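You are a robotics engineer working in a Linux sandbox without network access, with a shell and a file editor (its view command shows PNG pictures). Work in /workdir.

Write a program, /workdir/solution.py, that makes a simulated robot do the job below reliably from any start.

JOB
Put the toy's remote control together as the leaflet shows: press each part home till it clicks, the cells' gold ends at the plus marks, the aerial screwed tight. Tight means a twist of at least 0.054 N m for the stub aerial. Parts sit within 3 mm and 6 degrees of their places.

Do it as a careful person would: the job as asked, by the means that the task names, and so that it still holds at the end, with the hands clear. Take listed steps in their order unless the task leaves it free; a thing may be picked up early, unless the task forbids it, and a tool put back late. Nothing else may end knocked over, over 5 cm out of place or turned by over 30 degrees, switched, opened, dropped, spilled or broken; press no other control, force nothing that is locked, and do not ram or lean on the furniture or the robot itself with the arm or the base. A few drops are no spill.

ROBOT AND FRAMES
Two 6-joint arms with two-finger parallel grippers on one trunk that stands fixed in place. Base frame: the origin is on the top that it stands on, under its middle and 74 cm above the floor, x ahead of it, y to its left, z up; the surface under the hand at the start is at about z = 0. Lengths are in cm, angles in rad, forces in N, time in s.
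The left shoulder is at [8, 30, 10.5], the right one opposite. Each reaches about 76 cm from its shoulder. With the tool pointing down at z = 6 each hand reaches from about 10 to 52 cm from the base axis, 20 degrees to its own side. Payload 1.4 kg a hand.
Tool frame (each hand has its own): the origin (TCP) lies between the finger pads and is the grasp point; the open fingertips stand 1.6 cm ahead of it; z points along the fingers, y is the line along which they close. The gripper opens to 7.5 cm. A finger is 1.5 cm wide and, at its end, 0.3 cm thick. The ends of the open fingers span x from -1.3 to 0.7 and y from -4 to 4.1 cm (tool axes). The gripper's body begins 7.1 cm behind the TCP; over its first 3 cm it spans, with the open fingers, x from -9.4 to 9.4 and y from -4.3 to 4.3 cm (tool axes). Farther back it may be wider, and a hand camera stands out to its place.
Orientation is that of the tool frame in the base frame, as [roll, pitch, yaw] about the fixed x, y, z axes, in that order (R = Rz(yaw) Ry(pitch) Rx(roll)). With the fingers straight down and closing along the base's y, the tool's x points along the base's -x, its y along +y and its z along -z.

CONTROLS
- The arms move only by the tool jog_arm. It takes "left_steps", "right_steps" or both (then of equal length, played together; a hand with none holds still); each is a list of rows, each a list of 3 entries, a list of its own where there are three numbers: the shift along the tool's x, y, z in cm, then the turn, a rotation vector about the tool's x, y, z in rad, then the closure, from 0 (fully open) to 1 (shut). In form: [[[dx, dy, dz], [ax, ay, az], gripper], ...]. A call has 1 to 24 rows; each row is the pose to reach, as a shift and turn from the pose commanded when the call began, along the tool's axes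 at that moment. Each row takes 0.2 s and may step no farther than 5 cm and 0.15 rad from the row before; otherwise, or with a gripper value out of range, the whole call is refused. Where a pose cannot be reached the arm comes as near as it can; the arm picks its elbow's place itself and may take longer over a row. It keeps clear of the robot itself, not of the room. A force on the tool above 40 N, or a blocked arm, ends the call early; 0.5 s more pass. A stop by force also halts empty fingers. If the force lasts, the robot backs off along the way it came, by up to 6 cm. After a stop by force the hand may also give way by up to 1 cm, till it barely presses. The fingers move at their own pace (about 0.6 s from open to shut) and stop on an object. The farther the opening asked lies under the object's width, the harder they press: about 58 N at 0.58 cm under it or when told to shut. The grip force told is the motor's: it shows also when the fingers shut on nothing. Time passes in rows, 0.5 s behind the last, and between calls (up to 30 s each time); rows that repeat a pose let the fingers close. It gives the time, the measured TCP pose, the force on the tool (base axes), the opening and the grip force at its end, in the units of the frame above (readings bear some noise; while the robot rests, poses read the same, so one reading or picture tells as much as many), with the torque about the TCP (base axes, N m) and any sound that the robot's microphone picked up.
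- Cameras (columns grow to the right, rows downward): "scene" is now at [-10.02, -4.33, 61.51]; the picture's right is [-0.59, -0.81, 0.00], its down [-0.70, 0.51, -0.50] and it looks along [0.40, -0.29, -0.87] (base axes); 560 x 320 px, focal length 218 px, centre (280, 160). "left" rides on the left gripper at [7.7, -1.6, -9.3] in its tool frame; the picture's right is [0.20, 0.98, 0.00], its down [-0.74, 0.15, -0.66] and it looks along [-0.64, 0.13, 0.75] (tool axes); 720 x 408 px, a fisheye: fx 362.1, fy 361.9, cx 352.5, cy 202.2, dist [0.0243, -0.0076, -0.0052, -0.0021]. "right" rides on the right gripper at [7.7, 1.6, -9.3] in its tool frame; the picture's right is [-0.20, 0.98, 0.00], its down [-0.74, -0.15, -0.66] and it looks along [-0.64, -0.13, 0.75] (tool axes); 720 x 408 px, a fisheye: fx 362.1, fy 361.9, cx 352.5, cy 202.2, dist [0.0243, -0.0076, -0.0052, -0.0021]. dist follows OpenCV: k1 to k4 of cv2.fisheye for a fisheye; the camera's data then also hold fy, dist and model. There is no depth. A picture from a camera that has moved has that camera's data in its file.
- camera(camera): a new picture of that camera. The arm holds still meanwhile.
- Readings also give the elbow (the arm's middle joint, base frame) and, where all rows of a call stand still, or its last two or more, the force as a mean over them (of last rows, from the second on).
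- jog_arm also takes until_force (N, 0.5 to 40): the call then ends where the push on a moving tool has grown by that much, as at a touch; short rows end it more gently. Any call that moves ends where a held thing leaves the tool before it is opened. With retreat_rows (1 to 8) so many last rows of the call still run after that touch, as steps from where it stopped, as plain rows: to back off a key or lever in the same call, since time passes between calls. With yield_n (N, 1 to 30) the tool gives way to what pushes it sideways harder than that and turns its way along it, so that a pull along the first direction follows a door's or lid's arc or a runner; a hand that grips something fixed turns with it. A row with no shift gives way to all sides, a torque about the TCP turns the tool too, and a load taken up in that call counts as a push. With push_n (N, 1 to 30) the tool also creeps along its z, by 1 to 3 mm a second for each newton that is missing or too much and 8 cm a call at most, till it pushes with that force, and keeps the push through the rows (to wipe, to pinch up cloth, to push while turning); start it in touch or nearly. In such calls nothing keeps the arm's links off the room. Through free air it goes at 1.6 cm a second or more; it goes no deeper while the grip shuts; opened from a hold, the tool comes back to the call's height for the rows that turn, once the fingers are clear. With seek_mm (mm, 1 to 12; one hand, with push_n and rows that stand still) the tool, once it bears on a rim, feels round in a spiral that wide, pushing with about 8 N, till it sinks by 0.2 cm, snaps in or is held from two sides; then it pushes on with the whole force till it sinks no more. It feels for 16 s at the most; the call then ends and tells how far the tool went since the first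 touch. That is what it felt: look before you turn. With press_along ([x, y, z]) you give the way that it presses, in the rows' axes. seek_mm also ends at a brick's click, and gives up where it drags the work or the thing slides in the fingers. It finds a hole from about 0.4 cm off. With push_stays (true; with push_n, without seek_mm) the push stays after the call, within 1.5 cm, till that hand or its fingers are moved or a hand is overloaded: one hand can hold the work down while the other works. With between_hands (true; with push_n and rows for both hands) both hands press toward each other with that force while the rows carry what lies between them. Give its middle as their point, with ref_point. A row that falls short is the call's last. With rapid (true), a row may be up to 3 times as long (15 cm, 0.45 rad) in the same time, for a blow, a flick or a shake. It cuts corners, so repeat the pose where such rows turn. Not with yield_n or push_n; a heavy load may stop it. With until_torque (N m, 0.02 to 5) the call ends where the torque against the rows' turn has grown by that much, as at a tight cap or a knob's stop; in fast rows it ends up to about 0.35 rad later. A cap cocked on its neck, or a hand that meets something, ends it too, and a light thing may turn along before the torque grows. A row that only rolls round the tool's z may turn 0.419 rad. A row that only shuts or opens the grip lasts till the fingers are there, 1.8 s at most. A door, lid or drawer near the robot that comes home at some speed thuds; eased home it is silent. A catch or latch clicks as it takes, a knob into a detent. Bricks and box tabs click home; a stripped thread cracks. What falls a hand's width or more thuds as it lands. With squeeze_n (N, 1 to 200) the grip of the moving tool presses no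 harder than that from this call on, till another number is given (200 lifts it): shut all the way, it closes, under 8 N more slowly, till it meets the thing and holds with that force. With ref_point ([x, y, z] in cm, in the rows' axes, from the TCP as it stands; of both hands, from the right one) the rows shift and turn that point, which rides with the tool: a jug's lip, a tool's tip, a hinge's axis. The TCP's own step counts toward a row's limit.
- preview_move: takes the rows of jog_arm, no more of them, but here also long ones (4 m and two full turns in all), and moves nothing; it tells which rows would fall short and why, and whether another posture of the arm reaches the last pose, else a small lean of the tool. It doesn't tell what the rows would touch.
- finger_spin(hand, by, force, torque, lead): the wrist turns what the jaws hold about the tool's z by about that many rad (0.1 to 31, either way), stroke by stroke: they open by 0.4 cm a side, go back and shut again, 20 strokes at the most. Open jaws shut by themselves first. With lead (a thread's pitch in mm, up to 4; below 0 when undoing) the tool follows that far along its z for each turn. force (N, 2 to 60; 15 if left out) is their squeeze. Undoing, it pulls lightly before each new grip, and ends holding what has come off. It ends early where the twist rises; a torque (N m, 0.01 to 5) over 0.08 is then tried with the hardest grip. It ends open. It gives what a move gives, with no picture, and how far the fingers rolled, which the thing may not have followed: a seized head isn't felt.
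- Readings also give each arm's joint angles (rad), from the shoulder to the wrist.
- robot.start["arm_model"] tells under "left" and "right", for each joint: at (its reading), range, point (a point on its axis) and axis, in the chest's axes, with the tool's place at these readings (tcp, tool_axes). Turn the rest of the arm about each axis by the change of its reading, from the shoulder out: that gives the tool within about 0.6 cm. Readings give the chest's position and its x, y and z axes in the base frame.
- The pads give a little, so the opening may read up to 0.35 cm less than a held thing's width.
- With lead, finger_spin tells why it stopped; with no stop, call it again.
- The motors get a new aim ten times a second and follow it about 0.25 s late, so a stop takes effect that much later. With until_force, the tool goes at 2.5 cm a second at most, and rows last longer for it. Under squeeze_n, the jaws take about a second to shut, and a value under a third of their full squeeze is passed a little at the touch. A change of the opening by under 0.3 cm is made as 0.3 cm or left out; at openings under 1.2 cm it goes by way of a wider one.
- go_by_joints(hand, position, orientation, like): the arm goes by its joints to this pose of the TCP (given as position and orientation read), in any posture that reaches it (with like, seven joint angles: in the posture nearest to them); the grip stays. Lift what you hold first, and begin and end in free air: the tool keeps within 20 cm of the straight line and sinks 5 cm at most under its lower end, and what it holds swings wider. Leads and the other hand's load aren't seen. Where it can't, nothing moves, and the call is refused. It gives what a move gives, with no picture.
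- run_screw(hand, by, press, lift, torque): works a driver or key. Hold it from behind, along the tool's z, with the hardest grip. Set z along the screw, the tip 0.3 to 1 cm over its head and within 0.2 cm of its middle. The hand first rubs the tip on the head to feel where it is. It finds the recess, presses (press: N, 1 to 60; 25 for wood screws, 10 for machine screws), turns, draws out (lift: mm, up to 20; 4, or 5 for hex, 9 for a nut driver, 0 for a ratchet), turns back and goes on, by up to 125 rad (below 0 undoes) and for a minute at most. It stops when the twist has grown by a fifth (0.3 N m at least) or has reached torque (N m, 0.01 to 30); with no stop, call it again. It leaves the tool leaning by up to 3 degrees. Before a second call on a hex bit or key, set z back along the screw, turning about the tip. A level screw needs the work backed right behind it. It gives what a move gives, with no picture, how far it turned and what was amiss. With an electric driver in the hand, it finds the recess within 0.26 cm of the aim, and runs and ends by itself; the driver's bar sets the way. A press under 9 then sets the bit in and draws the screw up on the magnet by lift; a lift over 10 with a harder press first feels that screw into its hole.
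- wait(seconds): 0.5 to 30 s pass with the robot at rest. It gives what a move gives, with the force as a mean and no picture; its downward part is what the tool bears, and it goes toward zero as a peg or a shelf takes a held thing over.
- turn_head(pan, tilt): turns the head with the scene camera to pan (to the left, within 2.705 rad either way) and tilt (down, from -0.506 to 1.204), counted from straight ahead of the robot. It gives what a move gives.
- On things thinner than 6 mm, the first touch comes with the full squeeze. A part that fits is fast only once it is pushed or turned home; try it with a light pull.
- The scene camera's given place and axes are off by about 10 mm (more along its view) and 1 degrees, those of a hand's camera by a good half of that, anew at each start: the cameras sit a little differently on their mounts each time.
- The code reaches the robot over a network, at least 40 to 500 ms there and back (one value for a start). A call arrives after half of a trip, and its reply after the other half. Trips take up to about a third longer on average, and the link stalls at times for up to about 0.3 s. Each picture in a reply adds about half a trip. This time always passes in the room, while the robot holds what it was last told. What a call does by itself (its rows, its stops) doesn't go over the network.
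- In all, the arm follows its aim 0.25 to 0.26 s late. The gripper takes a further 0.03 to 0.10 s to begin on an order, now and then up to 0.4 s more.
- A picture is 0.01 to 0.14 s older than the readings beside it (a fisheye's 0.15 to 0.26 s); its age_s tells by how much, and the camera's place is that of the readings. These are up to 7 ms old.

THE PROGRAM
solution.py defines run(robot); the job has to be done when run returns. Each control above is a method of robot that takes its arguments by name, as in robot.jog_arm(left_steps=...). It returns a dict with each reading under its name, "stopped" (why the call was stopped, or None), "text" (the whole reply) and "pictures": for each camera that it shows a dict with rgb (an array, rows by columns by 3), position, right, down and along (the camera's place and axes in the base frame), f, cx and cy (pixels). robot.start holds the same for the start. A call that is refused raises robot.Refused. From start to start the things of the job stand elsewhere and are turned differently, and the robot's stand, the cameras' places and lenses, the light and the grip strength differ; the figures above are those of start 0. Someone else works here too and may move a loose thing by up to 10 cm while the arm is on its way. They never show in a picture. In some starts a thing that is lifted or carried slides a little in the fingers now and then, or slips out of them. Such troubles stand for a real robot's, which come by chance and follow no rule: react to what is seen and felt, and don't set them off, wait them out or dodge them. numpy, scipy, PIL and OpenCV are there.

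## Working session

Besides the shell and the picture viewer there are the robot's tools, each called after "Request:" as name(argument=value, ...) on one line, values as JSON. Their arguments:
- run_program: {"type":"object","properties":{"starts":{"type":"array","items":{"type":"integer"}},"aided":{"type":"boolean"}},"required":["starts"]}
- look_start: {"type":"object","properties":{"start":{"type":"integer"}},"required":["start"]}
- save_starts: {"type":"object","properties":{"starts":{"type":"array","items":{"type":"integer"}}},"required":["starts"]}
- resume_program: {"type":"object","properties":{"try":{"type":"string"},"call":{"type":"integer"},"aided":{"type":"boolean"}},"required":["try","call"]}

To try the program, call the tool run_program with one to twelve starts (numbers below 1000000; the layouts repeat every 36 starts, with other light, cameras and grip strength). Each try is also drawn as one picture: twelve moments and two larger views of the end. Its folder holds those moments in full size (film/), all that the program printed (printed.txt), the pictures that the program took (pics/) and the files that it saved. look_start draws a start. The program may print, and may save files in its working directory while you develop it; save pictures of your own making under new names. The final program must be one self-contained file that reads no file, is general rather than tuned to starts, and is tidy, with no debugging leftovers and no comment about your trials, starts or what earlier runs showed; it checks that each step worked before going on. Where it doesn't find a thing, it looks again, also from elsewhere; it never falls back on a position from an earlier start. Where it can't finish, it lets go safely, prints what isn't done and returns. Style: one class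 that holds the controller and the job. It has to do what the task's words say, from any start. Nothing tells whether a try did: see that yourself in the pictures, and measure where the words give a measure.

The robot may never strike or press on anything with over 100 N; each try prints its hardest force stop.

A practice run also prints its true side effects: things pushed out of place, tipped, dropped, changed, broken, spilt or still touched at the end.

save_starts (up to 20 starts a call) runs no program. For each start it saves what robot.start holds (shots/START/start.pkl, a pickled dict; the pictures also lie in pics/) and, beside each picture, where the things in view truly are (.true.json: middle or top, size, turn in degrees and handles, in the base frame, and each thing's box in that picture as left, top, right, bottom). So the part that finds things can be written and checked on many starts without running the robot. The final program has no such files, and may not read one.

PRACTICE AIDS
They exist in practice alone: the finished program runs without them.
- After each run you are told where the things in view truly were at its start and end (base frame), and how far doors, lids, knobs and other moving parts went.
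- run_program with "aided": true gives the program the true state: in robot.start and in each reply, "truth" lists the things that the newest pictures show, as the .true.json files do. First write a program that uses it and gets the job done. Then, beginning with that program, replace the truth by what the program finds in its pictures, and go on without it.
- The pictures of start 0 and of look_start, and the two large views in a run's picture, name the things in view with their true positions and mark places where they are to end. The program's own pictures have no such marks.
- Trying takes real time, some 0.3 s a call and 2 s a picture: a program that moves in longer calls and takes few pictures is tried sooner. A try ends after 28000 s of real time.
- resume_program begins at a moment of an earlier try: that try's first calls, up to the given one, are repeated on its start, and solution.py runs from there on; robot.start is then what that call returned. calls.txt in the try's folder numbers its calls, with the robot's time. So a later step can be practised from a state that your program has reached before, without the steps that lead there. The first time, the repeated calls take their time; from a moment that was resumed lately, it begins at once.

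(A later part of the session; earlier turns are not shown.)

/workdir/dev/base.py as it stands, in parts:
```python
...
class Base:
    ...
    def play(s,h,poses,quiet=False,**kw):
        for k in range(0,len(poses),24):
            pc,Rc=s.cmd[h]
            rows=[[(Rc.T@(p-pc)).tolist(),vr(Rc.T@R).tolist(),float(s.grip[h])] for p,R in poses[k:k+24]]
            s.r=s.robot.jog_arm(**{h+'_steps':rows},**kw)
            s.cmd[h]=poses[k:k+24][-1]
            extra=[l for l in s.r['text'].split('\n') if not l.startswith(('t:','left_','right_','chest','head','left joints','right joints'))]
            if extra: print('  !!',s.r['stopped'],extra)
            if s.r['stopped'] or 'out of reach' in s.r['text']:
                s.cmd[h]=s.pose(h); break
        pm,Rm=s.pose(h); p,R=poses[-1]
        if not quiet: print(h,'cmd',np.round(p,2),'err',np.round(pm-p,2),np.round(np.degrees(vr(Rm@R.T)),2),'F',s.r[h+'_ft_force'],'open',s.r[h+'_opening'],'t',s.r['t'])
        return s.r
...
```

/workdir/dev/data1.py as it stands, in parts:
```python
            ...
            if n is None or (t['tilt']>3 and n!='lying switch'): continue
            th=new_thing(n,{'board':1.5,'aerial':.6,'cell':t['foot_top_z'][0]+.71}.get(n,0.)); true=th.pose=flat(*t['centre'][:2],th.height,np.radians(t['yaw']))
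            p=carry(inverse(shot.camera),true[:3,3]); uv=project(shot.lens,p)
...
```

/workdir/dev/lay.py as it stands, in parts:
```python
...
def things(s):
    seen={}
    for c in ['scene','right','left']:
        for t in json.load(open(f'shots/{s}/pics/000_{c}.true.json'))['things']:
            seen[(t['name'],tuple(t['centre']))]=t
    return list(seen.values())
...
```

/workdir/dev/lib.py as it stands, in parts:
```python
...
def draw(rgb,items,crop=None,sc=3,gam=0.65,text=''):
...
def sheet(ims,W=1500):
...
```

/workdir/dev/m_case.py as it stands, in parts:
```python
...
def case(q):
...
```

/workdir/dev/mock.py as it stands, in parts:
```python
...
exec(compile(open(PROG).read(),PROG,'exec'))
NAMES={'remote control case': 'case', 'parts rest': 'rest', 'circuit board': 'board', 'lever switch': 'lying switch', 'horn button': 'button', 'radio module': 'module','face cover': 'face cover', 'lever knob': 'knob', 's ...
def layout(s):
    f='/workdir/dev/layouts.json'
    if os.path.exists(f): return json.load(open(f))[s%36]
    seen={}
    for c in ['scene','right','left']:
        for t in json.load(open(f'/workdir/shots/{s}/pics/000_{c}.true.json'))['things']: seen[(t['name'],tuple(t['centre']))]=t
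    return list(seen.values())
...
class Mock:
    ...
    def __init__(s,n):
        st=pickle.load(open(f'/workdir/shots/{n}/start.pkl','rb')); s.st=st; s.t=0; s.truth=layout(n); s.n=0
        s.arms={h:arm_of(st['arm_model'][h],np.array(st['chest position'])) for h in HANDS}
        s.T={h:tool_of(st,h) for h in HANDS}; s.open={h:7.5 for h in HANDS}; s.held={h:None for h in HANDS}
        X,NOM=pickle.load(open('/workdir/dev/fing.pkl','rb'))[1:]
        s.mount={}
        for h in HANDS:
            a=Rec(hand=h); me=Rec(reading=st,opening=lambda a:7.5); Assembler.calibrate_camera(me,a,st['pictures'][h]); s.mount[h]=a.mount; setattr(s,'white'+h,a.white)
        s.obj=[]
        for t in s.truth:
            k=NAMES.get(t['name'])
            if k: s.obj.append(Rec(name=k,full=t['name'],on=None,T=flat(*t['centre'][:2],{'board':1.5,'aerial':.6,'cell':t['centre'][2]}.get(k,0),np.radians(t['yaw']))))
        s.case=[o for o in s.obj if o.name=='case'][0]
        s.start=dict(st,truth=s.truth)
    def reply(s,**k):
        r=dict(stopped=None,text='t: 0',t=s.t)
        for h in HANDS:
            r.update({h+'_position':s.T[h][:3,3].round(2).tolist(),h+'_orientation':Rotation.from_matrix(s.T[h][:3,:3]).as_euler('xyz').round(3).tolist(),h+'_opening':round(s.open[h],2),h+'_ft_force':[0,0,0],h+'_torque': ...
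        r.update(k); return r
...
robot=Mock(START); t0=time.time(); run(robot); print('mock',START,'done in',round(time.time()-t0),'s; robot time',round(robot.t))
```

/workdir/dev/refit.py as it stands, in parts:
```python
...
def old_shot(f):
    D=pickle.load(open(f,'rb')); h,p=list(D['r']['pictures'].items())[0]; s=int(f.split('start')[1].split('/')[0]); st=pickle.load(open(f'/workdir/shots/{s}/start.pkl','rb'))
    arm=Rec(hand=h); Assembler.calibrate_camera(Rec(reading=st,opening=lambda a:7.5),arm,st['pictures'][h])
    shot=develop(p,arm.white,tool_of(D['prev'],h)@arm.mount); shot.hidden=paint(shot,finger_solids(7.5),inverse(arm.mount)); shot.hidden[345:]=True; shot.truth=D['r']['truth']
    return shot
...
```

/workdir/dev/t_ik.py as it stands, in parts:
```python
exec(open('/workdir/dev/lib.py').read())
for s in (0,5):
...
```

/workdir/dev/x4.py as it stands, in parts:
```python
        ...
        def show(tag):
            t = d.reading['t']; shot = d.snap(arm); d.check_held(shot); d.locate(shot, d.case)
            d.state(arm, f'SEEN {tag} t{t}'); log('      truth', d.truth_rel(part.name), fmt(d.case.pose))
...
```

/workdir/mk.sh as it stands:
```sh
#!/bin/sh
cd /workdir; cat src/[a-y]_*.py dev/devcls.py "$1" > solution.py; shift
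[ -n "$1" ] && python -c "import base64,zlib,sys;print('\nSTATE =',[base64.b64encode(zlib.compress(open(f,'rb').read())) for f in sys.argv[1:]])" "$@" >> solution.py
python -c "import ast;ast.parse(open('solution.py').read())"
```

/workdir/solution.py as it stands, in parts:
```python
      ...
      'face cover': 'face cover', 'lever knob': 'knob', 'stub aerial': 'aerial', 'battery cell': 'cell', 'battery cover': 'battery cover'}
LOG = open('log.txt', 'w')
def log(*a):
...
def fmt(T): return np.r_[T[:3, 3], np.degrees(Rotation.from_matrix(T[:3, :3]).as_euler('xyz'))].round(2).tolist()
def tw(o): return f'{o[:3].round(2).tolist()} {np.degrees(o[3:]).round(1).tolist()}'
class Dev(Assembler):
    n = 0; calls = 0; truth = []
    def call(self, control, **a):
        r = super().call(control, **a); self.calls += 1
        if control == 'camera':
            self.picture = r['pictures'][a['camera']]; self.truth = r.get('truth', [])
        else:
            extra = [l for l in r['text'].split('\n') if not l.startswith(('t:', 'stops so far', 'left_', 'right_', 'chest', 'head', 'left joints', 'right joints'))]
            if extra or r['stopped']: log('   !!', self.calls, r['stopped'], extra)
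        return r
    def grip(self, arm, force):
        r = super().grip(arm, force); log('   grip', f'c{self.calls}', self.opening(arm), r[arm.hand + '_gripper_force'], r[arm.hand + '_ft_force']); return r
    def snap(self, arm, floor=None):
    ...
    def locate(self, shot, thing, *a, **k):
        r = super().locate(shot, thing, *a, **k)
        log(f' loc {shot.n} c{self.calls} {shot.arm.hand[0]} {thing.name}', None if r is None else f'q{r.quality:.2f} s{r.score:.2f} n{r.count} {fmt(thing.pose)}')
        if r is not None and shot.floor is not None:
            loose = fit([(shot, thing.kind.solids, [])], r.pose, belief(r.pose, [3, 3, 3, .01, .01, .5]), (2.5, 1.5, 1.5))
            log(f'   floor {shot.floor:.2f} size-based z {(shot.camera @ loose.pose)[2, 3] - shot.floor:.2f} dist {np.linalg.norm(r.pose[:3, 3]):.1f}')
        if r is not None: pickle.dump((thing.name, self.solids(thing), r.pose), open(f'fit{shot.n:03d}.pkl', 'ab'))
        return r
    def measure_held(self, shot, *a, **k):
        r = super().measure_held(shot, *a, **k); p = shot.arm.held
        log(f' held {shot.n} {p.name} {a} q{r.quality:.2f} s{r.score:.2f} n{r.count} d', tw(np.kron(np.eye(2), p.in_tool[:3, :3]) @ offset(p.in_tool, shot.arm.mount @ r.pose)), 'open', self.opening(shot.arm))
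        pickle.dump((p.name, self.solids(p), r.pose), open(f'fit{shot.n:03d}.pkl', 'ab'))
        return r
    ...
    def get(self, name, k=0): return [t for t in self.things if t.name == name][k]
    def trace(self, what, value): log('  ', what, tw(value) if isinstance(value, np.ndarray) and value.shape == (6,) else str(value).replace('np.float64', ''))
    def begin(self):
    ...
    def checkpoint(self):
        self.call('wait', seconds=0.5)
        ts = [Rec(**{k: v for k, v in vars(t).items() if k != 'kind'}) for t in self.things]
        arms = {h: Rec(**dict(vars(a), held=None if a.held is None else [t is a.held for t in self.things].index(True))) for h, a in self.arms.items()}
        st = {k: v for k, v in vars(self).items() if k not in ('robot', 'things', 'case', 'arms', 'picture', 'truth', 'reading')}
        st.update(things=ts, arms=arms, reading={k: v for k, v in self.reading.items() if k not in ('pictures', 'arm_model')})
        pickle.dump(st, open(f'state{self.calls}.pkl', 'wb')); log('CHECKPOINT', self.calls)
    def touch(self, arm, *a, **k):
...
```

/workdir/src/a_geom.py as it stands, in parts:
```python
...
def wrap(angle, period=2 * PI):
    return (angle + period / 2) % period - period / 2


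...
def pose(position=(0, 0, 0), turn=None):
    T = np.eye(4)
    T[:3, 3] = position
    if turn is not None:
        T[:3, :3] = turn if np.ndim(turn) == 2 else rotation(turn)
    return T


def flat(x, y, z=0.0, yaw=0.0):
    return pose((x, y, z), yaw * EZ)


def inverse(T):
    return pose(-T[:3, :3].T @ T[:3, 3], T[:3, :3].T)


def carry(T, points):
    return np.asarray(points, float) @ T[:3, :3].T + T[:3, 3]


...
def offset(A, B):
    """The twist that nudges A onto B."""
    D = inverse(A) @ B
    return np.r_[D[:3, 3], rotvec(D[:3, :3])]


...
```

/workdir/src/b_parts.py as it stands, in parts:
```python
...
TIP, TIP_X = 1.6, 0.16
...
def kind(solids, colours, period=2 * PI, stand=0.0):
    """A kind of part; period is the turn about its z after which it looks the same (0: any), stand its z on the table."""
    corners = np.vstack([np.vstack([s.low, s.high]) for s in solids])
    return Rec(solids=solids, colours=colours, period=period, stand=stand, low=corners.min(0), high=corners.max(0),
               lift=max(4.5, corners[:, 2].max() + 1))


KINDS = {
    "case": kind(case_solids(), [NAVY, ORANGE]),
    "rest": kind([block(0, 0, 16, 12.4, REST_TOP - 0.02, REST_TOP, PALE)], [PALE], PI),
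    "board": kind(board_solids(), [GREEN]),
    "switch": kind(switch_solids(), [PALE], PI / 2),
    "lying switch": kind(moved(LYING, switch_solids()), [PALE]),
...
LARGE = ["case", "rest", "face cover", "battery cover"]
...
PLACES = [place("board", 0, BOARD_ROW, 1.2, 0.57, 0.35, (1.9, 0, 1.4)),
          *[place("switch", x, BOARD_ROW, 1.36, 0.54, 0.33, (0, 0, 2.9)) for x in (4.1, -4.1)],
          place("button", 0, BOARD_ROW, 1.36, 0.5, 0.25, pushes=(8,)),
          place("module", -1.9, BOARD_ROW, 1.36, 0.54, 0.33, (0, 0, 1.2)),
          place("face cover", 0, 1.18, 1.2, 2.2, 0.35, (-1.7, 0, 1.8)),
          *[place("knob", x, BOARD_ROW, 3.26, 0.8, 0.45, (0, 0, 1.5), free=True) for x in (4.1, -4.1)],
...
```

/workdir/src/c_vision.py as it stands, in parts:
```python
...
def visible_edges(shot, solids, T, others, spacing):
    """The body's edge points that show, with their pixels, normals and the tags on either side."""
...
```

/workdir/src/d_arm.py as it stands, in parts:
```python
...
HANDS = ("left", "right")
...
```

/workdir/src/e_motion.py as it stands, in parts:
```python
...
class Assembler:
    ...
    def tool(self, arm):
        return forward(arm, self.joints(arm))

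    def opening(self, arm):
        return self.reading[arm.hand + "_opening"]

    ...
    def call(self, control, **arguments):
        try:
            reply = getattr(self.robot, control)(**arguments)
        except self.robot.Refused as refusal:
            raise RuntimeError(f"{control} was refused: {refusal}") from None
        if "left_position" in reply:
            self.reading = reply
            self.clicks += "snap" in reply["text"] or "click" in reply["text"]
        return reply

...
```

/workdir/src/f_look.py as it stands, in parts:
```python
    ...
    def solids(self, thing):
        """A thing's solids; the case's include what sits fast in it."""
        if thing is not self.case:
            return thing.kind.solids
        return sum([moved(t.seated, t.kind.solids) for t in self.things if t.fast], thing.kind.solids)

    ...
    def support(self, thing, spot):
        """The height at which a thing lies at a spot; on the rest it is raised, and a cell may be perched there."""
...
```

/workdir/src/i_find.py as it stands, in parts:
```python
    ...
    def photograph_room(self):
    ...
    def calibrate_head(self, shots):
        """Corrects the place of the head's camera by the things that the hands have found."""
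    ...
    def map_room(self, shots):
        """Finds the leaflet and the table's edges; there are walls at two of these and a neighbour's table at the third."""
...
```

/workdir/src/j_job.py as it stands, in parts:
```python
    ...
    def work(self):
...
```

```bash
cd /workdir && mkdir -p dev/old && mv dev/x*.py dev/mock.py dev/old/ && cp dev/devcls.py dev/old/devcls_old.py && cat > dev/devcls.py <<'EOF'


import pickle, time, traceback, os
np.set_printoptions(suppress=True, linewidth=200, precision=2)
TN = {'remote control case': 'case', 'parts rest': 'rest', 'circuit board': 'board', 'lever switch': 'lying switch', 'horn button': 'button', 'radio module': 'module',
      'face cover': 'face cover', 'lever knob': 'knob', 'stub aerial': 'aerial', 'battery cell': 'cell', 'battery cover': 'battery cover'}
LOG = open('log.txt', 'w')
def log(*a):
    print(*a, file=LOG); LOG.flush()
def fmt(T): return np.r_[T[:3, 3], np.degrees(Rotation.from_matrix(T[:3, :3]).as_euler('xyz'))].round(2).tolist()
def tw(o): return f'{o[:3].round(2).tolist()} {np.degrees(o[3:]).round(1).tolist()}'
def freeze(d):
    idx = lambda x, L: None if x is None else [t is x for t in L].index(True)
    ts = [Rec(**dict(vars(t), kind=None, place=idx(t.place, PLACES))) for t in d.things]
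    arms = {h: Rec(**dict(vars(a), held=idx(a.held, d.things))) for h, a in d.arms.items()}
    st = {k: v for k, v in vars(d).items() if k not in ('robot', 'things', 'case', 'rest', 'arms', 'picture', 'reading', 'shots')}
    st.update(things=ts, arms=arms, reading={k: v for k, v in d.reading.items() if k not in ('pictures', 'arm_model')})
    return st
def thaw(d, st):
    vars(d).update(st)
    for t in d.things: t.kind = KINDS[t.name]; t.place = None if t.place is None else PLACES[t.place]
    for a in d.arms.values(): a.held = None if a.held is None else d.things[a.held]
    d.case, d.rest = d.things[:2]
    return d
class Dev(Assembler):
    calls = 0; truth = []; pressing = False; pressed = -9; step = 0; skipping = 0; stop_after = 99
    def call(self, control, **a):
        try: r = super().call(control, **a)
        finally: self.calls += 1
        if control == 'camera':
            self.picture = r['pictures'][a['camera']]; self.truth = r.get('truth', [])
        else:
            extra = [l for l in r['text'].split('\n') if not l.startswith(('t:', 'stops so far', 'left_', 'right_', 'chest', 'head', 'left joints', 'right joints'))]
            if extra or r['stopped']: log('   !!', f'c{self.calls}', r['stopped'], extra)
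        return r
    def grip(self, arm, force):
        r = super().grip(arm, force); log('   grip', f'c{self.calls}', self.opening(arm), r[arm.hand + '_gripper_force'], r[arm.hand + '_ft_force']); return r
    def snap(self, arm, floor=None):
        shot = super().snap(arm, floor); shot.n = self.calls
        pickle.dump(dict(picture=dict(self.picture, rgb=None), hand=arm.hand, floor=floor, state=freeze(self)), open(f'snap{self.calls:03d}.pkl', 'wb'))
        return shot
    def terr(self, thing):
        c = [t for t in self.truth if TN.get(t['name'], '#').endswith(thing.name)]
        if not c: return ''
        mid = carry(thing.pose, (thing.kind.high + thing.kind.low) / 2)
        t = min(c, key=lambda t: np.linalg.norm(mid[:2] - t['centre'][:2])); e = mid[:2] - t['centre'][:2]
        return f'e{np.linalg.norm(e):.1f}' + (' WRONG' if np.linalg.norm(e) > 3 and thing.name not in LARGE or np.linalg.norm(e) > 5 else '')
    def locate(self, shot, thing, *a, **k):
        t0 = time.process_time(); r = super().locate(shot, thing, *a, **k)
        if r is not None or thing.pose is not None:
            log(f' loc {shot.n} {shot.arm.hand[0]} {thing.name}', None if r is None else f'q{r.quality:.2f} s{r.score:.2f} n{r.count} {fmt(thing.pose)} {self.terr(thing)}', f'{time.process_time() - t0:.1f}s')
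        if r is not None: pickle.dump((thing.name, [t.name for t in self.things if t.fast] if thing is self.case else None, r.pose), open(f'fit{shot.n:03d}.pkl', 'ab'))
        return r
    def measure_held(self, shot, *a, **k):
        r = super().measure_held(shot, *a, **k); p = shot.arm.held
        log(f' held {shot.n} {p.name} {a} q{r.quality:.2f} s{r.score:.2f} n{r.count} d', tw(np.kron(np.eye(2), p.in_tool[:3, :3]) @ offset(p.in_tool, shot.arm.mount @ r.pose)), 'open', self.opening(shot.arm))
        pickle.dump((p.name, None, r.pose), open(f'fit{shot.n:03d}.pkl', 'ab'))
        return r
    def check_seat(self, shot, part, *a):
        r = super().check_seat(shot, part, *a); pickle.dump((part.name, None, r.pose), open(f'fit{shot.n:03d}.pkl', 'ab')); return r
    def truth_rel(self, name):
        c = [t for t in self.truth if t['name'] == 'remote control case']
        if not c: return None
        C = inverse(flat(*c[0]['centre'][:2], 0, np.radians(c[0]['yaw'])))
        out = [(carry(C, t['centre']).round(2).tolist(), t['foot_top_z'], round(float(wrap(t['yaw'] - c[0]['yaw'], 360))), t['tilt']) for t in self.truth if TN.get(t['name'], '').endswith(name)]
        return [o for o in out if np.linalg.norm(o[0][:2]) < 8]
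    def get(self, name, k=0): return [t for t in self.things if t.name == name][k]
    def trace(self, what, value):
        log('  ', what, f'c{self.calls}', tw(value) if isinstance(value, np.ndarray) and value.shape == (6,) else str(value).replace('np.float64', '').replace('array', ''))
        if what == 'TROUBLE':
            log('      at', ' < '.join(f'{f.name}:{f.lineno}' for f in traceback.extract_tb(value.__traceback__)[::-1] if f.name not in ('attempt',)))
    def calibrate_camera(self, arm, picture):
        r = super().calibrate_camera(arm, picture); log('cam', arm.hand, r); return r
    def tune(self, arm):
        super().tune(arm); log('   bias', f'c{self.calls}', np.degrees(arm.bias).round(1), np.degrees(np.sqrt(np.diag(arm.spread))).round(2))
    def state(self, arm, tag):
        r = self.reading; h = arm.hand
        rel = inverse(self.case.pose) @ self.tool(arm) @ arm.held.in_tool if arm.held else inverse(self.case.pose) @ self.tool(arm) @ pose((0, 0, TIP))
        log('  ', tag, f'c{self.calls}', *np.round(fmt(rel), 2), 'F', *r[h + '_ft_force'], 'o', r[h + '_opening'])
    def compare(self, arm, seat, *a):
        m = super().compare(arm, seat, *a)
        if self.pressed == self.calls - 1: self.state(arm, 'TAP'); log('      truth', self.truth_rel(arm.held.name))
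        return m
    def regrip(self, arm, yaw):
        super().regrip(arm, yaw); log('   regrip', self.truth_rel('aerial'), fmt(self.case.pose))
    def checkpoint(self):
        pickle.dump(freeze(self), open(f'state{self.calls}.pkl', 'wb'))
    def touch(self, arm, *a, **k):
        r = super().touch(arm, *a, **k); self.pressed = self.calls; self.state(arm, f'touch'); return r
    def press(self, arm, *a, **k):
        self.pressing = True
        try: return super().press(arm, *a, **k)
        finally: self.pressing = False; self.pressed = self.calls
    def jog(self, arm, *a, **k):
        r = super().jog(arm, *a, **k)
        if self.pressing: self.state(arm, 'press')
        return r
    def attempt(self, step, *a):
        if self.skipping: self.skipping -= 1; return
        if self.step > self.stop_after: return
        self.checkpoint(); c, t0 = self.calls, time.process_time(); name = a[0].name if a and isinstance(a[0], Rec) else step.__name__
        log('STEP', self.step, name, 'CHECKPOINT', self.calls)
        super().attempt(step, *a); self.step += 1
        log('DONE', name, f'calls {self.calls - c} cpu {time.process_time() - t0:.0f} t {self.reading["t"]:.0f}', self.truth_rel(name) if a and isinstance(a[0], Rec) else '')
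STATE = None
def make(robot):
    if STATE is None: return Dev(robot)
    import base64, zlib
    key = lambda s: sum(np.abs(np.subtract(s['reading'][h + '_position'], robot.start[h + '_position'])).sum() for h in HANDS) if 'left_position' in robot.start else abs(s['reading']['t'] - robot.start.get('t', 0))
    d = thaw(Dev.__new__(Dev), min([pickle.loads(zlib.decompress(base64.b64decode(s))) for s in STATE], key=key)); d.robot = robot; d.skipping = d.step
    return d
def run(robot, stop_after=99):
    d = make(robot); d.stop_after = stop_after
    try: d.work()
    except Exception: log(traceback.format_exc()); print('CRASH')
    log('END', d.calls)
EOF
echo > dev/none.py
cat > dev/x_survey.py <<'EOF'
_run = run
def run(robot): _run(robot, 1)
EOF
cat > dev/replay.py <<'EOF'
exec(open('/workdir/dev/lib.py').read())
for _f in [''.join(open(f).read() for f in sorted(glob.glob('/workdir/src/[e-y]_*.py')))]: exec(compile(_f,'cls','exec'))
exec(open('/workdir/dev/devcls.py').read().replace("open('log.txt', 'w')","sys.stdout").split('class Dev')[0])
class Off(Assembler):
    def trace(s,*a): pass
    def get(s,n,k=0): return [t for t in s.things if t.name==n][k]
def rundir(run): return glob.glob(f'/workdir/runs/{int(run):03d}_*')[0]
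def load(run,i):
    d=rundir(run); D=pickle.load(open(f'{d}/snap{i:03d}.pkl','rb')); a=thaw(Off.__new__(Off),D['state']); h=D['hand']
    D['picture']['rgb']=cv2.imread(f'{d}/pics/{i:03d}_{h}.png')[:,:,::-1].copy()
    a.call=lambda *x,**k:dict(pictures={h:D['picture']}); a.D=D
    return a,a.snap(a.arms[h],D['floor'])
def state(run,k): return thaw(Off.__new__(Off),pickle.load(open(f'{rundir(run)}/state{k}.pkl','rb')))
def layout(s):
    f='/workdir/dev/layouts.json'
    if os.path.exists(f): return json.load(open(f))[s%36]
    seen={}
    for c in ['scene','right','left']:
        for t in json.load(open(f'/workdir/shots/{s}/pics/000_{c}.true.json'))['things']: seen[(t['name'],tuple(t['centre']))]=t
    return list(seen.values())
def world(s):
    st=pickle.load(open(f'/workdir/shots/{s}/start.pkl','rb')); a=Off(Rec(start=st)); a.call=lambda *x,**k:dict(pictures=st['pictures'])
    for arm in a.arms.values(): arm.caution=0
    for t in sorted(layout(s),key=lambda t:'rest' not in t['name']):
        th=[k for k in a.things if k.name==TN.get(t['name']) and k.pose is None]
        if th: th=th[0]; th.pose=flat(*t['centre'][:2],t['centre'][2] if th.name=='cell' else a.support(th,t['centre'][:2]).height,np.radians(t['yaw'])); th.truth=t; th.seen=True
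    a.things=[t for t in a.things if t.pose is not None]
    a.shots=a.photograph_room()[:1]; a.calibrate_head(a.shots); a.map_room(a.shots)
    return a
EOF
cat > dev/show.py <<'EOF'
# show.py run ids [scale] [crop|auto|full]   (id with r: raw)
exec(open('/workdir/dev/replay.py').read())
run_=sys.argv[1]; d=rundir(run_); sc=float(sys.argv[3]) if len(sys.argv)>3 else 1; mode=sys.argv[4] if len(sys.argv)>4 else '100,0,620,260'; ims=[]
for i in sys.argv[2].split(','):
    raw=i.endswith('r'); i=int(i.rstrip('r')); a,shot=load(run_,i); F=[]
    try:
        f=open(f'{d}/fit{i:03d}.pkl','rb')
        while not raw: F.append(pickle.load(f))
    except (EOFError,FileNotFoundError): pass
    F=[(n,a.solids(a.case) if n=='case' else KINDS[n].solids,T) for n,s,T in F]
    F=list({(n,)+tuple((T[:3,3]/3).round()):(n,s,T) for n,s,T in F}.values())
    items=[visible_edges(shot,s,T,[(b[1],b[2]) for b in F if b[0]!=n],0.12/sc).pixels for n,s,T in F]
    crop=None if mode=='auto' and items else [0,0,720,408] if mode in('full','auto') else [int(v) for v in mode.split(',')]
    ims.append(draw(a.D['picture']['rgb'],items[-1:] if crop is None else items,crop,sc,text=i))
cv2.imwrite('/workdir/pics/m.png',sheet(ims,1560))
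EOF
cat > dev/lg.sh <<'EOF'
#!/bin/sh
# lg.sh run [extra grep -v pattern] [width]
cat /workdir/runs/$(printf %03d $1)_*/log.txt | cut -c1-${3:-200} | grep -v "^    [a-zA-Z~ ]*[~^]\| loc .*q0.[6-9].*[0-9]\] *\(e[0-9.]*\)\? [0-9.]*s$\| held .*q0.[5-9]\|   miss\|^cam .*True${2:+\|$2}"
EOF
rm -rf runs/0[0-2]*/snap*.pkl; ./mk.sh dev/none.py && echo ok
```

```text
ok
```

Request:
run_program(starts=[61,39,45,56], aided=true)

```text
start 61: the program ran to its end; ended at 1569 s after 1025 calls; force stops 0; side effects: none; picture: runs/039_start61/film.png
truly, at the start (base frame, cm): remote control case middle [32.3, 6.2, 1.7], turned -4.0 degrees; horn button middle [37.1, -27.5, 0.9], turned -15.0 degrees; battery cell middle [16.2, 31.4, 0.7], turned -97.0 degrees; battery cell middle [23.2, 28.0, 0.7], turned -129.0 degrees; circuit board middle [39.9, 28.1, 2.0], turned -86.0 degrees; lever switch middle [26.0, -36.6, 1.0], turned 26.0 degrees; lever switch middle [45.4, -3.3, 1.0], turned -114.0 degrees; radio module middle [16.6, -20.1, 0.5], turned 58.0 degrees; face cover middle [17.8, -0.4, 0.7], turned -85.0 degrees; lever knob middle [28.5, -1.9, 0.6], turned -68.0 degrees; lever knob middle [37.9, -17.6, 0.6], turned 11.0 degrees; stub aerial middle [34.2, 21.0, 4.2], turned -86.0 degrees; battery cover middle [39.4, -9.2, 0.6], turned -175.0 degrees; parts rest middle [36.8, 26.9, 0.8], turned -86.0 degrees; remote control leaflet middle [60.9, -6.9, 13.3], turned -89.0 degrees
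truly, at the end (base frame, cm): remote control case middle [21.3, 14.7, 1.7], turned -7.0 degrees; horn button middle [21.5, 15.8, 2.2], turned 158.0 degrees; battery cell middle [18.3, 13.2, 1.3], turned -7.0 degrees; lever switch middle [17.4, 16.3, 2.7], turned -8.0 degrees; lever switch middle [25.5, 15.3, 2.7], turned -7.0 degrees; face cover middle [21.5, 15.9, 1.9], turned -7.0 degrees; lever knob middle [25.5, 15.3, 3.9], turned 162.0 degrees; lever knob middle [17.4, 16.3, 3.9], turned 27.0 degrees; stub aerial middle [28.2, 15.0, 6.3], turned -111.0 degrees; battery cover middle [21.1, 12.8, 1.8], turned -7.0 degrees; parts rest middle [36.8, 26.9, 0.8], turned -86.0 degrees; core pin holder middle [31.0, 76.5, 1.0], turned -90.0 degrees; remote control leaflet middle [60.9, -6.9, 13.3], turned -89.0 degrees

start 39: the program ran to its end; ended at 876 s after 516 calls; force stops 0; side effects: none; picture: runs/039_start39/film.png
truly, at the start (base frame, cm): remote control case middle [28.4, -9.0, 1.7], turned 103.0 degrees; horn button middle [35.4, -23.2, 0.9], turned 109.0 degrees; battery cell middle [33.7, 15.8, 0.7], turned 147.0 degrees; battery cell middle [45.8, 15.3, 0.7], turned 71.0 degrees; circuit board middle [23.7, 23.2, 2.0], turned -69.0 degrees; lever switch middle [29.7, -21.1, 1.0], turned -51.0 degrees; lever switch middle [21.8, 2.4, 1.0], turned -39.0 degrees; radio module middle [36.7, -27.6, 0.5], turned -155.0 degrees; face cover middle [25.3, -36.3, 0.7], turned 93.0 degrees; stub aerial middle [20.3, 14.6, 4.2], turned -69.0 degrees; battery cover middle [39.6, -8.9, 0.6], turned 66.0 degrees; parts rest middle [21.1, 21.1, 0.8], turned -69.0 degrees; remote control leaflet middle [61.0, -0.7, 13.3], turned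 -89.0 degrees; core pin holder middle [31.0, 71.5, 1.0], turned -90.0 degrees
truly, at the end (base frame, cm): remote control case middle [25.7, -3.5, 1.7], turned 31.0 degrees; horn button middle [25.1, -2.5, 2.2], turned -179.0 degrees; battery cell middle [33.7, 15.8, 0.7], turned 147.0 degrees; battery cell middle [45.8, 15.3, 0.7], turned 71.0 degrees; lever switch middle [21.6, -4.6, 2.7], turned 31.0 degrees; lever switch middle [28.6, -0.4, 2.7], turned 120.0 degrees; face cover middle [25.1, -2.4, 1.9], turned 31.0 degrees; lever knob middle [28.6, -0.4, 3.9], turned 29.0 degrees; lever knob middle [13.0, -35.1, 0.6], turned -104.0 degrees; stub aerial middle [20.3, 14.6, 4.2], turned -69.0 degrees; battery cover middle [39.6, -8.9, 0.6], turned 66.0 degrees; parts rest middle [21.1, 21.1, 0.8], turned -69.0 degrees
Stopped because no hand can take the knob. Not done: knob, aerial, cell, cell, battery cover

start 45: the program ran to its end; ended at 582 s after 281 calls; force stops 0; side effects: none; picture: runs/039_start45/film.png
truly, at the start (base frame, cm): remote control case middle [31.5, 22.4, 1.7], turned -5.0 degrees; horn button middle [28.7, -7.6, 0.9], turned -26.0 degrees; battery cell middle [8.9, 48.8, 0.7], turned 153.0 degrees; battery cell middle [22.6, 35.1, 0.7], turned 139.0 degrees; circuit board middle [37.6, 41.4, 2.0], turned -82.0 degrees; lever switch middle [14.7, 7.6, 1.0], turned 41.0 degrees; lever switch middle [23.9, -16.0, 1.0], turned -122.0 degrees; radio module middle [41.9, 3.6, 0.5], turned -110.0 degrees; face cover middle [29.3, -27.1, 0.7], turned 110.0 degrees; stub aerial middle [32.4, 33.8, 4.2], turned -82.0 degrees; battery cover middle [31.7, 10.1, 0.6], turned -20.0 degrees; parts rest middle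 [34.6, 40.0, 0.8], turned -82.0 degrees; remote control leaflet middle [56.9, 21.8, 13.3], turned -88.0 degrees
truly, at the end (base frame, cm): remote control case middle [26.2, 1.4, 1.7], turned 3.0 degrees; horn button middle [28.7, -7.6, 0.9], turned -26.0 degrees; battery cell middle [22.6, 35.1, 0.7], turned 139.0 degrees; circuit board middle [26.1, 2.5, 1.7], turned 3.0 degrees; lever switch middle [30.2, 2.7, 2.7], turned 93.0 degrees; lever switch middle [16.6, 2.5, 0.7], turned 76.0 degrees; radio module middle [41.9, 3.6, 0.5], turned -110.0 degrees; face cover middle [29.3, -27.1, 0.7], turned 110.0 degrees; lever knob middle [20.8, 11.0, 0.6], turned -8.0 degrees; lever knob middle [18.9, -6.6, 0.6], turned 66.0 degrees; stub aerial middle [32.4, 33.8, 4.2], turned -82.0 degrees; battery cover middle [31.7, 10.1, 0.6], turned -20.0 degrees; parts rest middle [34.6, 40.0, 0.8], turned -82.0 degrees; remote control leaflet middle [56.9, 21.8, 13.3], turned -88.0 degrees
Stopped because no hand can take the lying switch. Not done: switch, button, module, face cover, knob, knob, aerial, cell, cell, battery cover

start 56: the program ran to its end; ended at 956 s after 533 calls; force stops 0; side effects: none; picture: runs/039_start56/film.png
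truly, at the start (base frame, cm): remote control case middle [32.0, -0.2, 1.7], turned 175.0 degrees; battery cell middle [43.1, 8.2, 0.7], turned -176.0 degrees; battery cell middle [22.1, 13.4, 1.3], turned 172.0 degrees; circuit board middle [31.4, 16.5, 2.0], turned -95.0 degrees; lever switch middle [7.9, -0.6, 1.0], turned 70.0 degrees; lever switch middle [29.6, -29.9, 1.0], turned -178.0 degrees; radio module middle [14.7, -22.0, 0.5], turned -159.0 degrees; face cover middle [27.0, -23.8, 0.7], turned -175.0 degrees; lever knob middle [44.2, -1.8, 0.6], turned 52.0 degrees; lever knob middle [26.3, -40.7, 0.6], turned -124.0 degrees; stub aerial middle [24.6, 10.3, 4.2], turned -95.0 degrees; battery cover middle [15.5, -10.5, 0.6], turned 154.0 degrees; parts rest middle [28.1, 15.8, 0.8], turned -95.0 degrees; remote control leaflet middle [60.0, -16.5, 13.3], turned -93.0 degrees; core pin holder middle [31.0, 66.5, 1.0], turned -90.0 degrees
truly, at the end (base frame, cm): remote control case middle [28.8, -1.4, 1.7], turned 31.0 degrees; horn button middle [28.3, -0.4, 2.2], turned -46.0 degrees; battery cell middle [43.1, 8.2, 0.7], turned -176.0 degrees; battery cell middle [22.1, 13.4, 1.3], turned 172.0 degrees; circuit board middle [28.2, -0.4, 1.7], turned 31.0 degrees; lever switch middle [31.8, 1.7, 2.7], turned 120.0 degrees; lever switch middle [24.7, -2.5, 2.7], turned -150.0 degrees; radio module middle [26.6, -1.4, 1.8], turned -149.0 degrees; face cover middle [27.0, -23.8, 0.7], turned -175.0 degrees; lever knob middle [44.2, -1.8, 0.6], turned 52.0 degrees; lever knob middle [26.3, -40.7, 0.6], turned -124.0 degrees; stub aerial middle [24.6, 10.3, 4.2], turned -95.0 degrees; battery cover middle [15.5, -10.5, 0.6], turned 154.0 degrees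; parts rest middle [28.1, 15.8, 0.8], turned -95.0 degrees; remote control leaflet middle [60.0, -16.5, 13.3], turned -93.0 degrees
Stopped because the module does not sit home. Not done: module, face cover, knob, knob, aerial, cell, cell, battery cover
```

```bash
cd /workdir && sed -i 's#runs/$(printf %03d $1)_\*/#runs/$(printf %03d ${1%%:*})_start${1\#\#*:}/#' dev/lg.sh && sed -i "s#^def rundir(run).*#def rundir(run):\n    r,s=str(run).split(':'); return f'/workdir/runs/{int(r):03d}_start{s}'#" dev/replay.py && cat dev/lg.sh && dev/lg.sh 39:61 "press\|touch\|grip\|TAP\|truth\| held \|snap" 170 | head -150
```

```text
#!/bin/sh
# lg.sh run [extra grep -v pattern] [width]
cat /workdir/runs/$(printf %03d ${1%%:*})_start${1##*:}/log.txt | cut -c1-${3:-200} | grep -v "^    [a-zA-Z~ ]*[~^]\| loc .*q0.[6-9].*[0-9]\] *\(e[0-9.]*\)\? [0-9.]*s$\| held .*q0.[5-9]\|   miss\|^cam .*True${2:+\|$2}"
STEP 0 survey CHECKPOINT 0
   bias c23 [ 0.5  0.6 -0.2  1.6 -0.3 -2. ] [0.59 0.36 0.37 0.24 0.19 0.39]
   bias c35 [ 0.2 -0.   0.3 -0.6 -0.3 -4.6] [0.49 0.44 0.46 0.29 0.27 0.68]
 loc 57 l cell None 0.1s
DONE survey calls 61 cpu 42 t 136 
STEP 1 settle_case CHECKPOINT 61
   station c63 ((2.9057930724084686), (1.3401967636311807), ([20., 14.]), (0.0))
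   plan c63 ('case', 'left', (2.6803935272623614), (2.6803935272623614))
   hold c78 [0.08, -0.02, 0.15] [-0.3, 0.0, -0.1]
DONE settle_case calls 25 cpu 3 t 170 
STEP 2 board CHECKPOINT 86
   plan c88 ('board', 'left', (0.6284788249974858), (0.0))
   hold c102 [-0.06, -0.01, 0.14] [0.0, 0.1, -0.0]
DONE board calls 34 cpu 6 t 221 [([-0.02, 1.1, 1.7], [1.2, 2.3], 0, 0)]
STEP 3 switch CHECKPOINT 120
   plan c122 ('lying switch', 'right', (0.1723568995845467), (0.07057413819816585))
   hold c134 [0.05, -0.04, 0.07] [-0.0, 0.0, -0.0]
   plan c150 ('switch', 'left', (0.07057413819816585), (0.0))
   hold c168 [-0.02, 0.08, -0.06] [-0.0, 0.0, 0.1]
DONE switch calls 67 cpu 6 t 320 [([4.08, 1.17, 2.7], [1.4, 4.1], 0, 0)]
STEP 4 switch CHECKPOINT 187
   plan c189 ('lying switch', 'right', (0.09999999999999998), (0.0))
   hold c199 [0.0, -0.04, 0.09] [-0.2, -0.1, 0.2]
   plan c212 ('switch', 'left', (0.0), (0.0))
   hold c226 [0.04, 0.02, 0.09] [0.0, -0.2, 0.0]
DONE switch calls 56 cpu 7 t 406 [([-4.12, 1.03, 2.7], [1.4, 4.1], 0, 0), ([4.08, 1.17, 2.7], [1.4, 4.1], 0, 0)]
STEP 5 button CHECKPOINT 243
   plan c245 ('button', 'right', (0.6441241404096119), (0.0))
   hold c258 [-0.07, -0.08, 0.1] [-0.2, -0.1, 0.3]
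   seat c284 ('button', (0.85), (0.82), ([-0.09,  0.04,  0.22,  0.03, -0.03,  0.01]))
DONE button calls 41 cpu 6 t 468 [([-0.02, 1.1, 2.2], [1.4, 3.1], 164, 0)]
STEP 6 module CHECKPOINT 284
   plan c287 ('module', 'right', (1.6272280997406476), (0.0))
   !! c295 None ["right hand out of reach, approached as far as the arm can: row 2 (row 2: the arm would meet the robot's body; short by 0.0 cm and 0.0 rad)"]
   hold c302 [-0.02, 0.02, 0.22] [-0.1, -0.4, -0.6]
DONE module calls 44 cpu 4 t 533 [([-1.92, 1.17, 1.8], [1.4, 2.3], -179, 0)]
STEP 7 face cover CHECKPOINT 328
   plan c331 ('face cover', 'left', (0.0), (0.0))
   hold c345 [-0.03, -0.05, -0.06] [-0.1, -0.1, -0.1]
DONE face cover calls 45 cpu 6 t 605 [([-0.02, 1.2, 1.9], [1.2, 2.7], 0, 0)]
STEP 8 knob CHECKPOINT 373
   plan c376 ('knob', 'left', (0.0), (0.0))
 loc 391 l knob q0.53 s0.60 n121 [28.35, -1.59, 0.17, -0.84, 0.01, 125.9] e0.3 0.1s
   hold c396 [0.02, -0.01, 0.02] [0.2, 0.0, -0.1]
DONE knob calls 44 cpu 4 t 670 [([4.08, 1.07, 3.9], [3.3, 4.5], 168, 0)]
STEP 9 knob CHECKPOINT 417
   plan c419 ('knob', 'right', (0.7708950685308877), (0.0))
   hold c432 [0.03, 0.11, 0.07] [0.3, -0.3, 0.2]
DONE knob calls 39 cpu 4 t 727 [([4.08, 1.07, 3.9], [3.3, 4.5], 168, 0), ([-4.12, 1.13, 3.9], [3.3, 4.5], 34, 0)]
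STEP 10 aerial CHECKPOINT 456
   plan c459 ('aerial', 'left', (0.15280244880341787), (0.15280244880341787))
   hold c475 [-0.08, -0.01, 0.05] [0.1, -0.2, 0.0]
   free c707 [ 0.02  0.01  0.01  0.01 -0.    0.01  0.01  0.    0.02  0.03  0.01]
   twist c717 0
   twist c726 0.01
   twist c735 0.01
   twist c744 0.01
   twist c766 0.01
   twist c775 0.014
   twist c784 0.023
   twist c793 0.039
   twist c812 0.103
DONE aerial calls 359 cpu 14 t 1240 [([6.82, 1.2, 6.3], [2.7, 9.9], -105, 0)]
STEP 11 cell CHECKPOINT 815
   plan c817 ('cell', 'left', (inf), (0.0))
   relay c817 ('left', (0.15750806463842634), ([24.,  0.]))
   hold c832 [-0.0, -0.1, 0.02] [0.1, 0.2, 0.1]
   plan c842 ('cell', 'right', (0.15750806463842634), (0.0))
   hold c854 [-0.13, 0.02, 0.14] [-0.3, 0.2, -0.1]
DONE cell calls 69 cpu 8 t 1340 [([2.85, -1.87, 1.9], [0.9, 2.9], -1, 22)]
STEP 12 cell CHECKPOINT 884
   plan c888 ('cell', 'left', (inf), (0.0))
   TROUBLE c888 no hand can take the cell
      at relay:1326 < fetch:1341 < bring:1826 < fit_part:1899
   plan c892 ('cell', 'left', (inf), (0.0))
   TROUBLE c892 no hand can take the cell
      at relay:1326 < fetch:1341 < bring:1826 < fit_part:1899
   plan c896 ('cell', 'left', (inf), (0.0))
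   TROUBLE c896 no hand can take the cell
      at relay:1326 < fetch:1341 < bring:1826 < fit_part:1899
   plan c900 ('cell', 'left', (4.145187981571871), (0.0))
   relay c900 ('left', (4.145187981571871), ([24.,  0.]))
   hold c916 [-0.12, 0.05, 0.07] [19.2, 0.5, 0.3]
   plan c927 ('cell', 'right', (0.0), (0.0))
   hold c940 [0.09, 0.03, -0.04] [-0.0, -0.1, -0.1]
DONE cell calls 88 cpu 18 t 1490 [([-2.79, -1.85, 1.9], [0.8, 2.9], 0, 34), ([2.85, -1.87, 1.4], [0.5, 2.2], -2, 12)]
STEP 13 battery cover CHECKPOINT 972
   plan c976 ('battery cover', 'right', (0.7408819558079551), (0.0))
   hold c991 [0.1, 0.05, 0.05] [-0.1, -0.4, -0.0]
DONE battery cover calls 52 cpu 6 t 1568 [([0.03, -1.91, 2.0], [1.3, 2.6], 0, 0)]
END 1025
```

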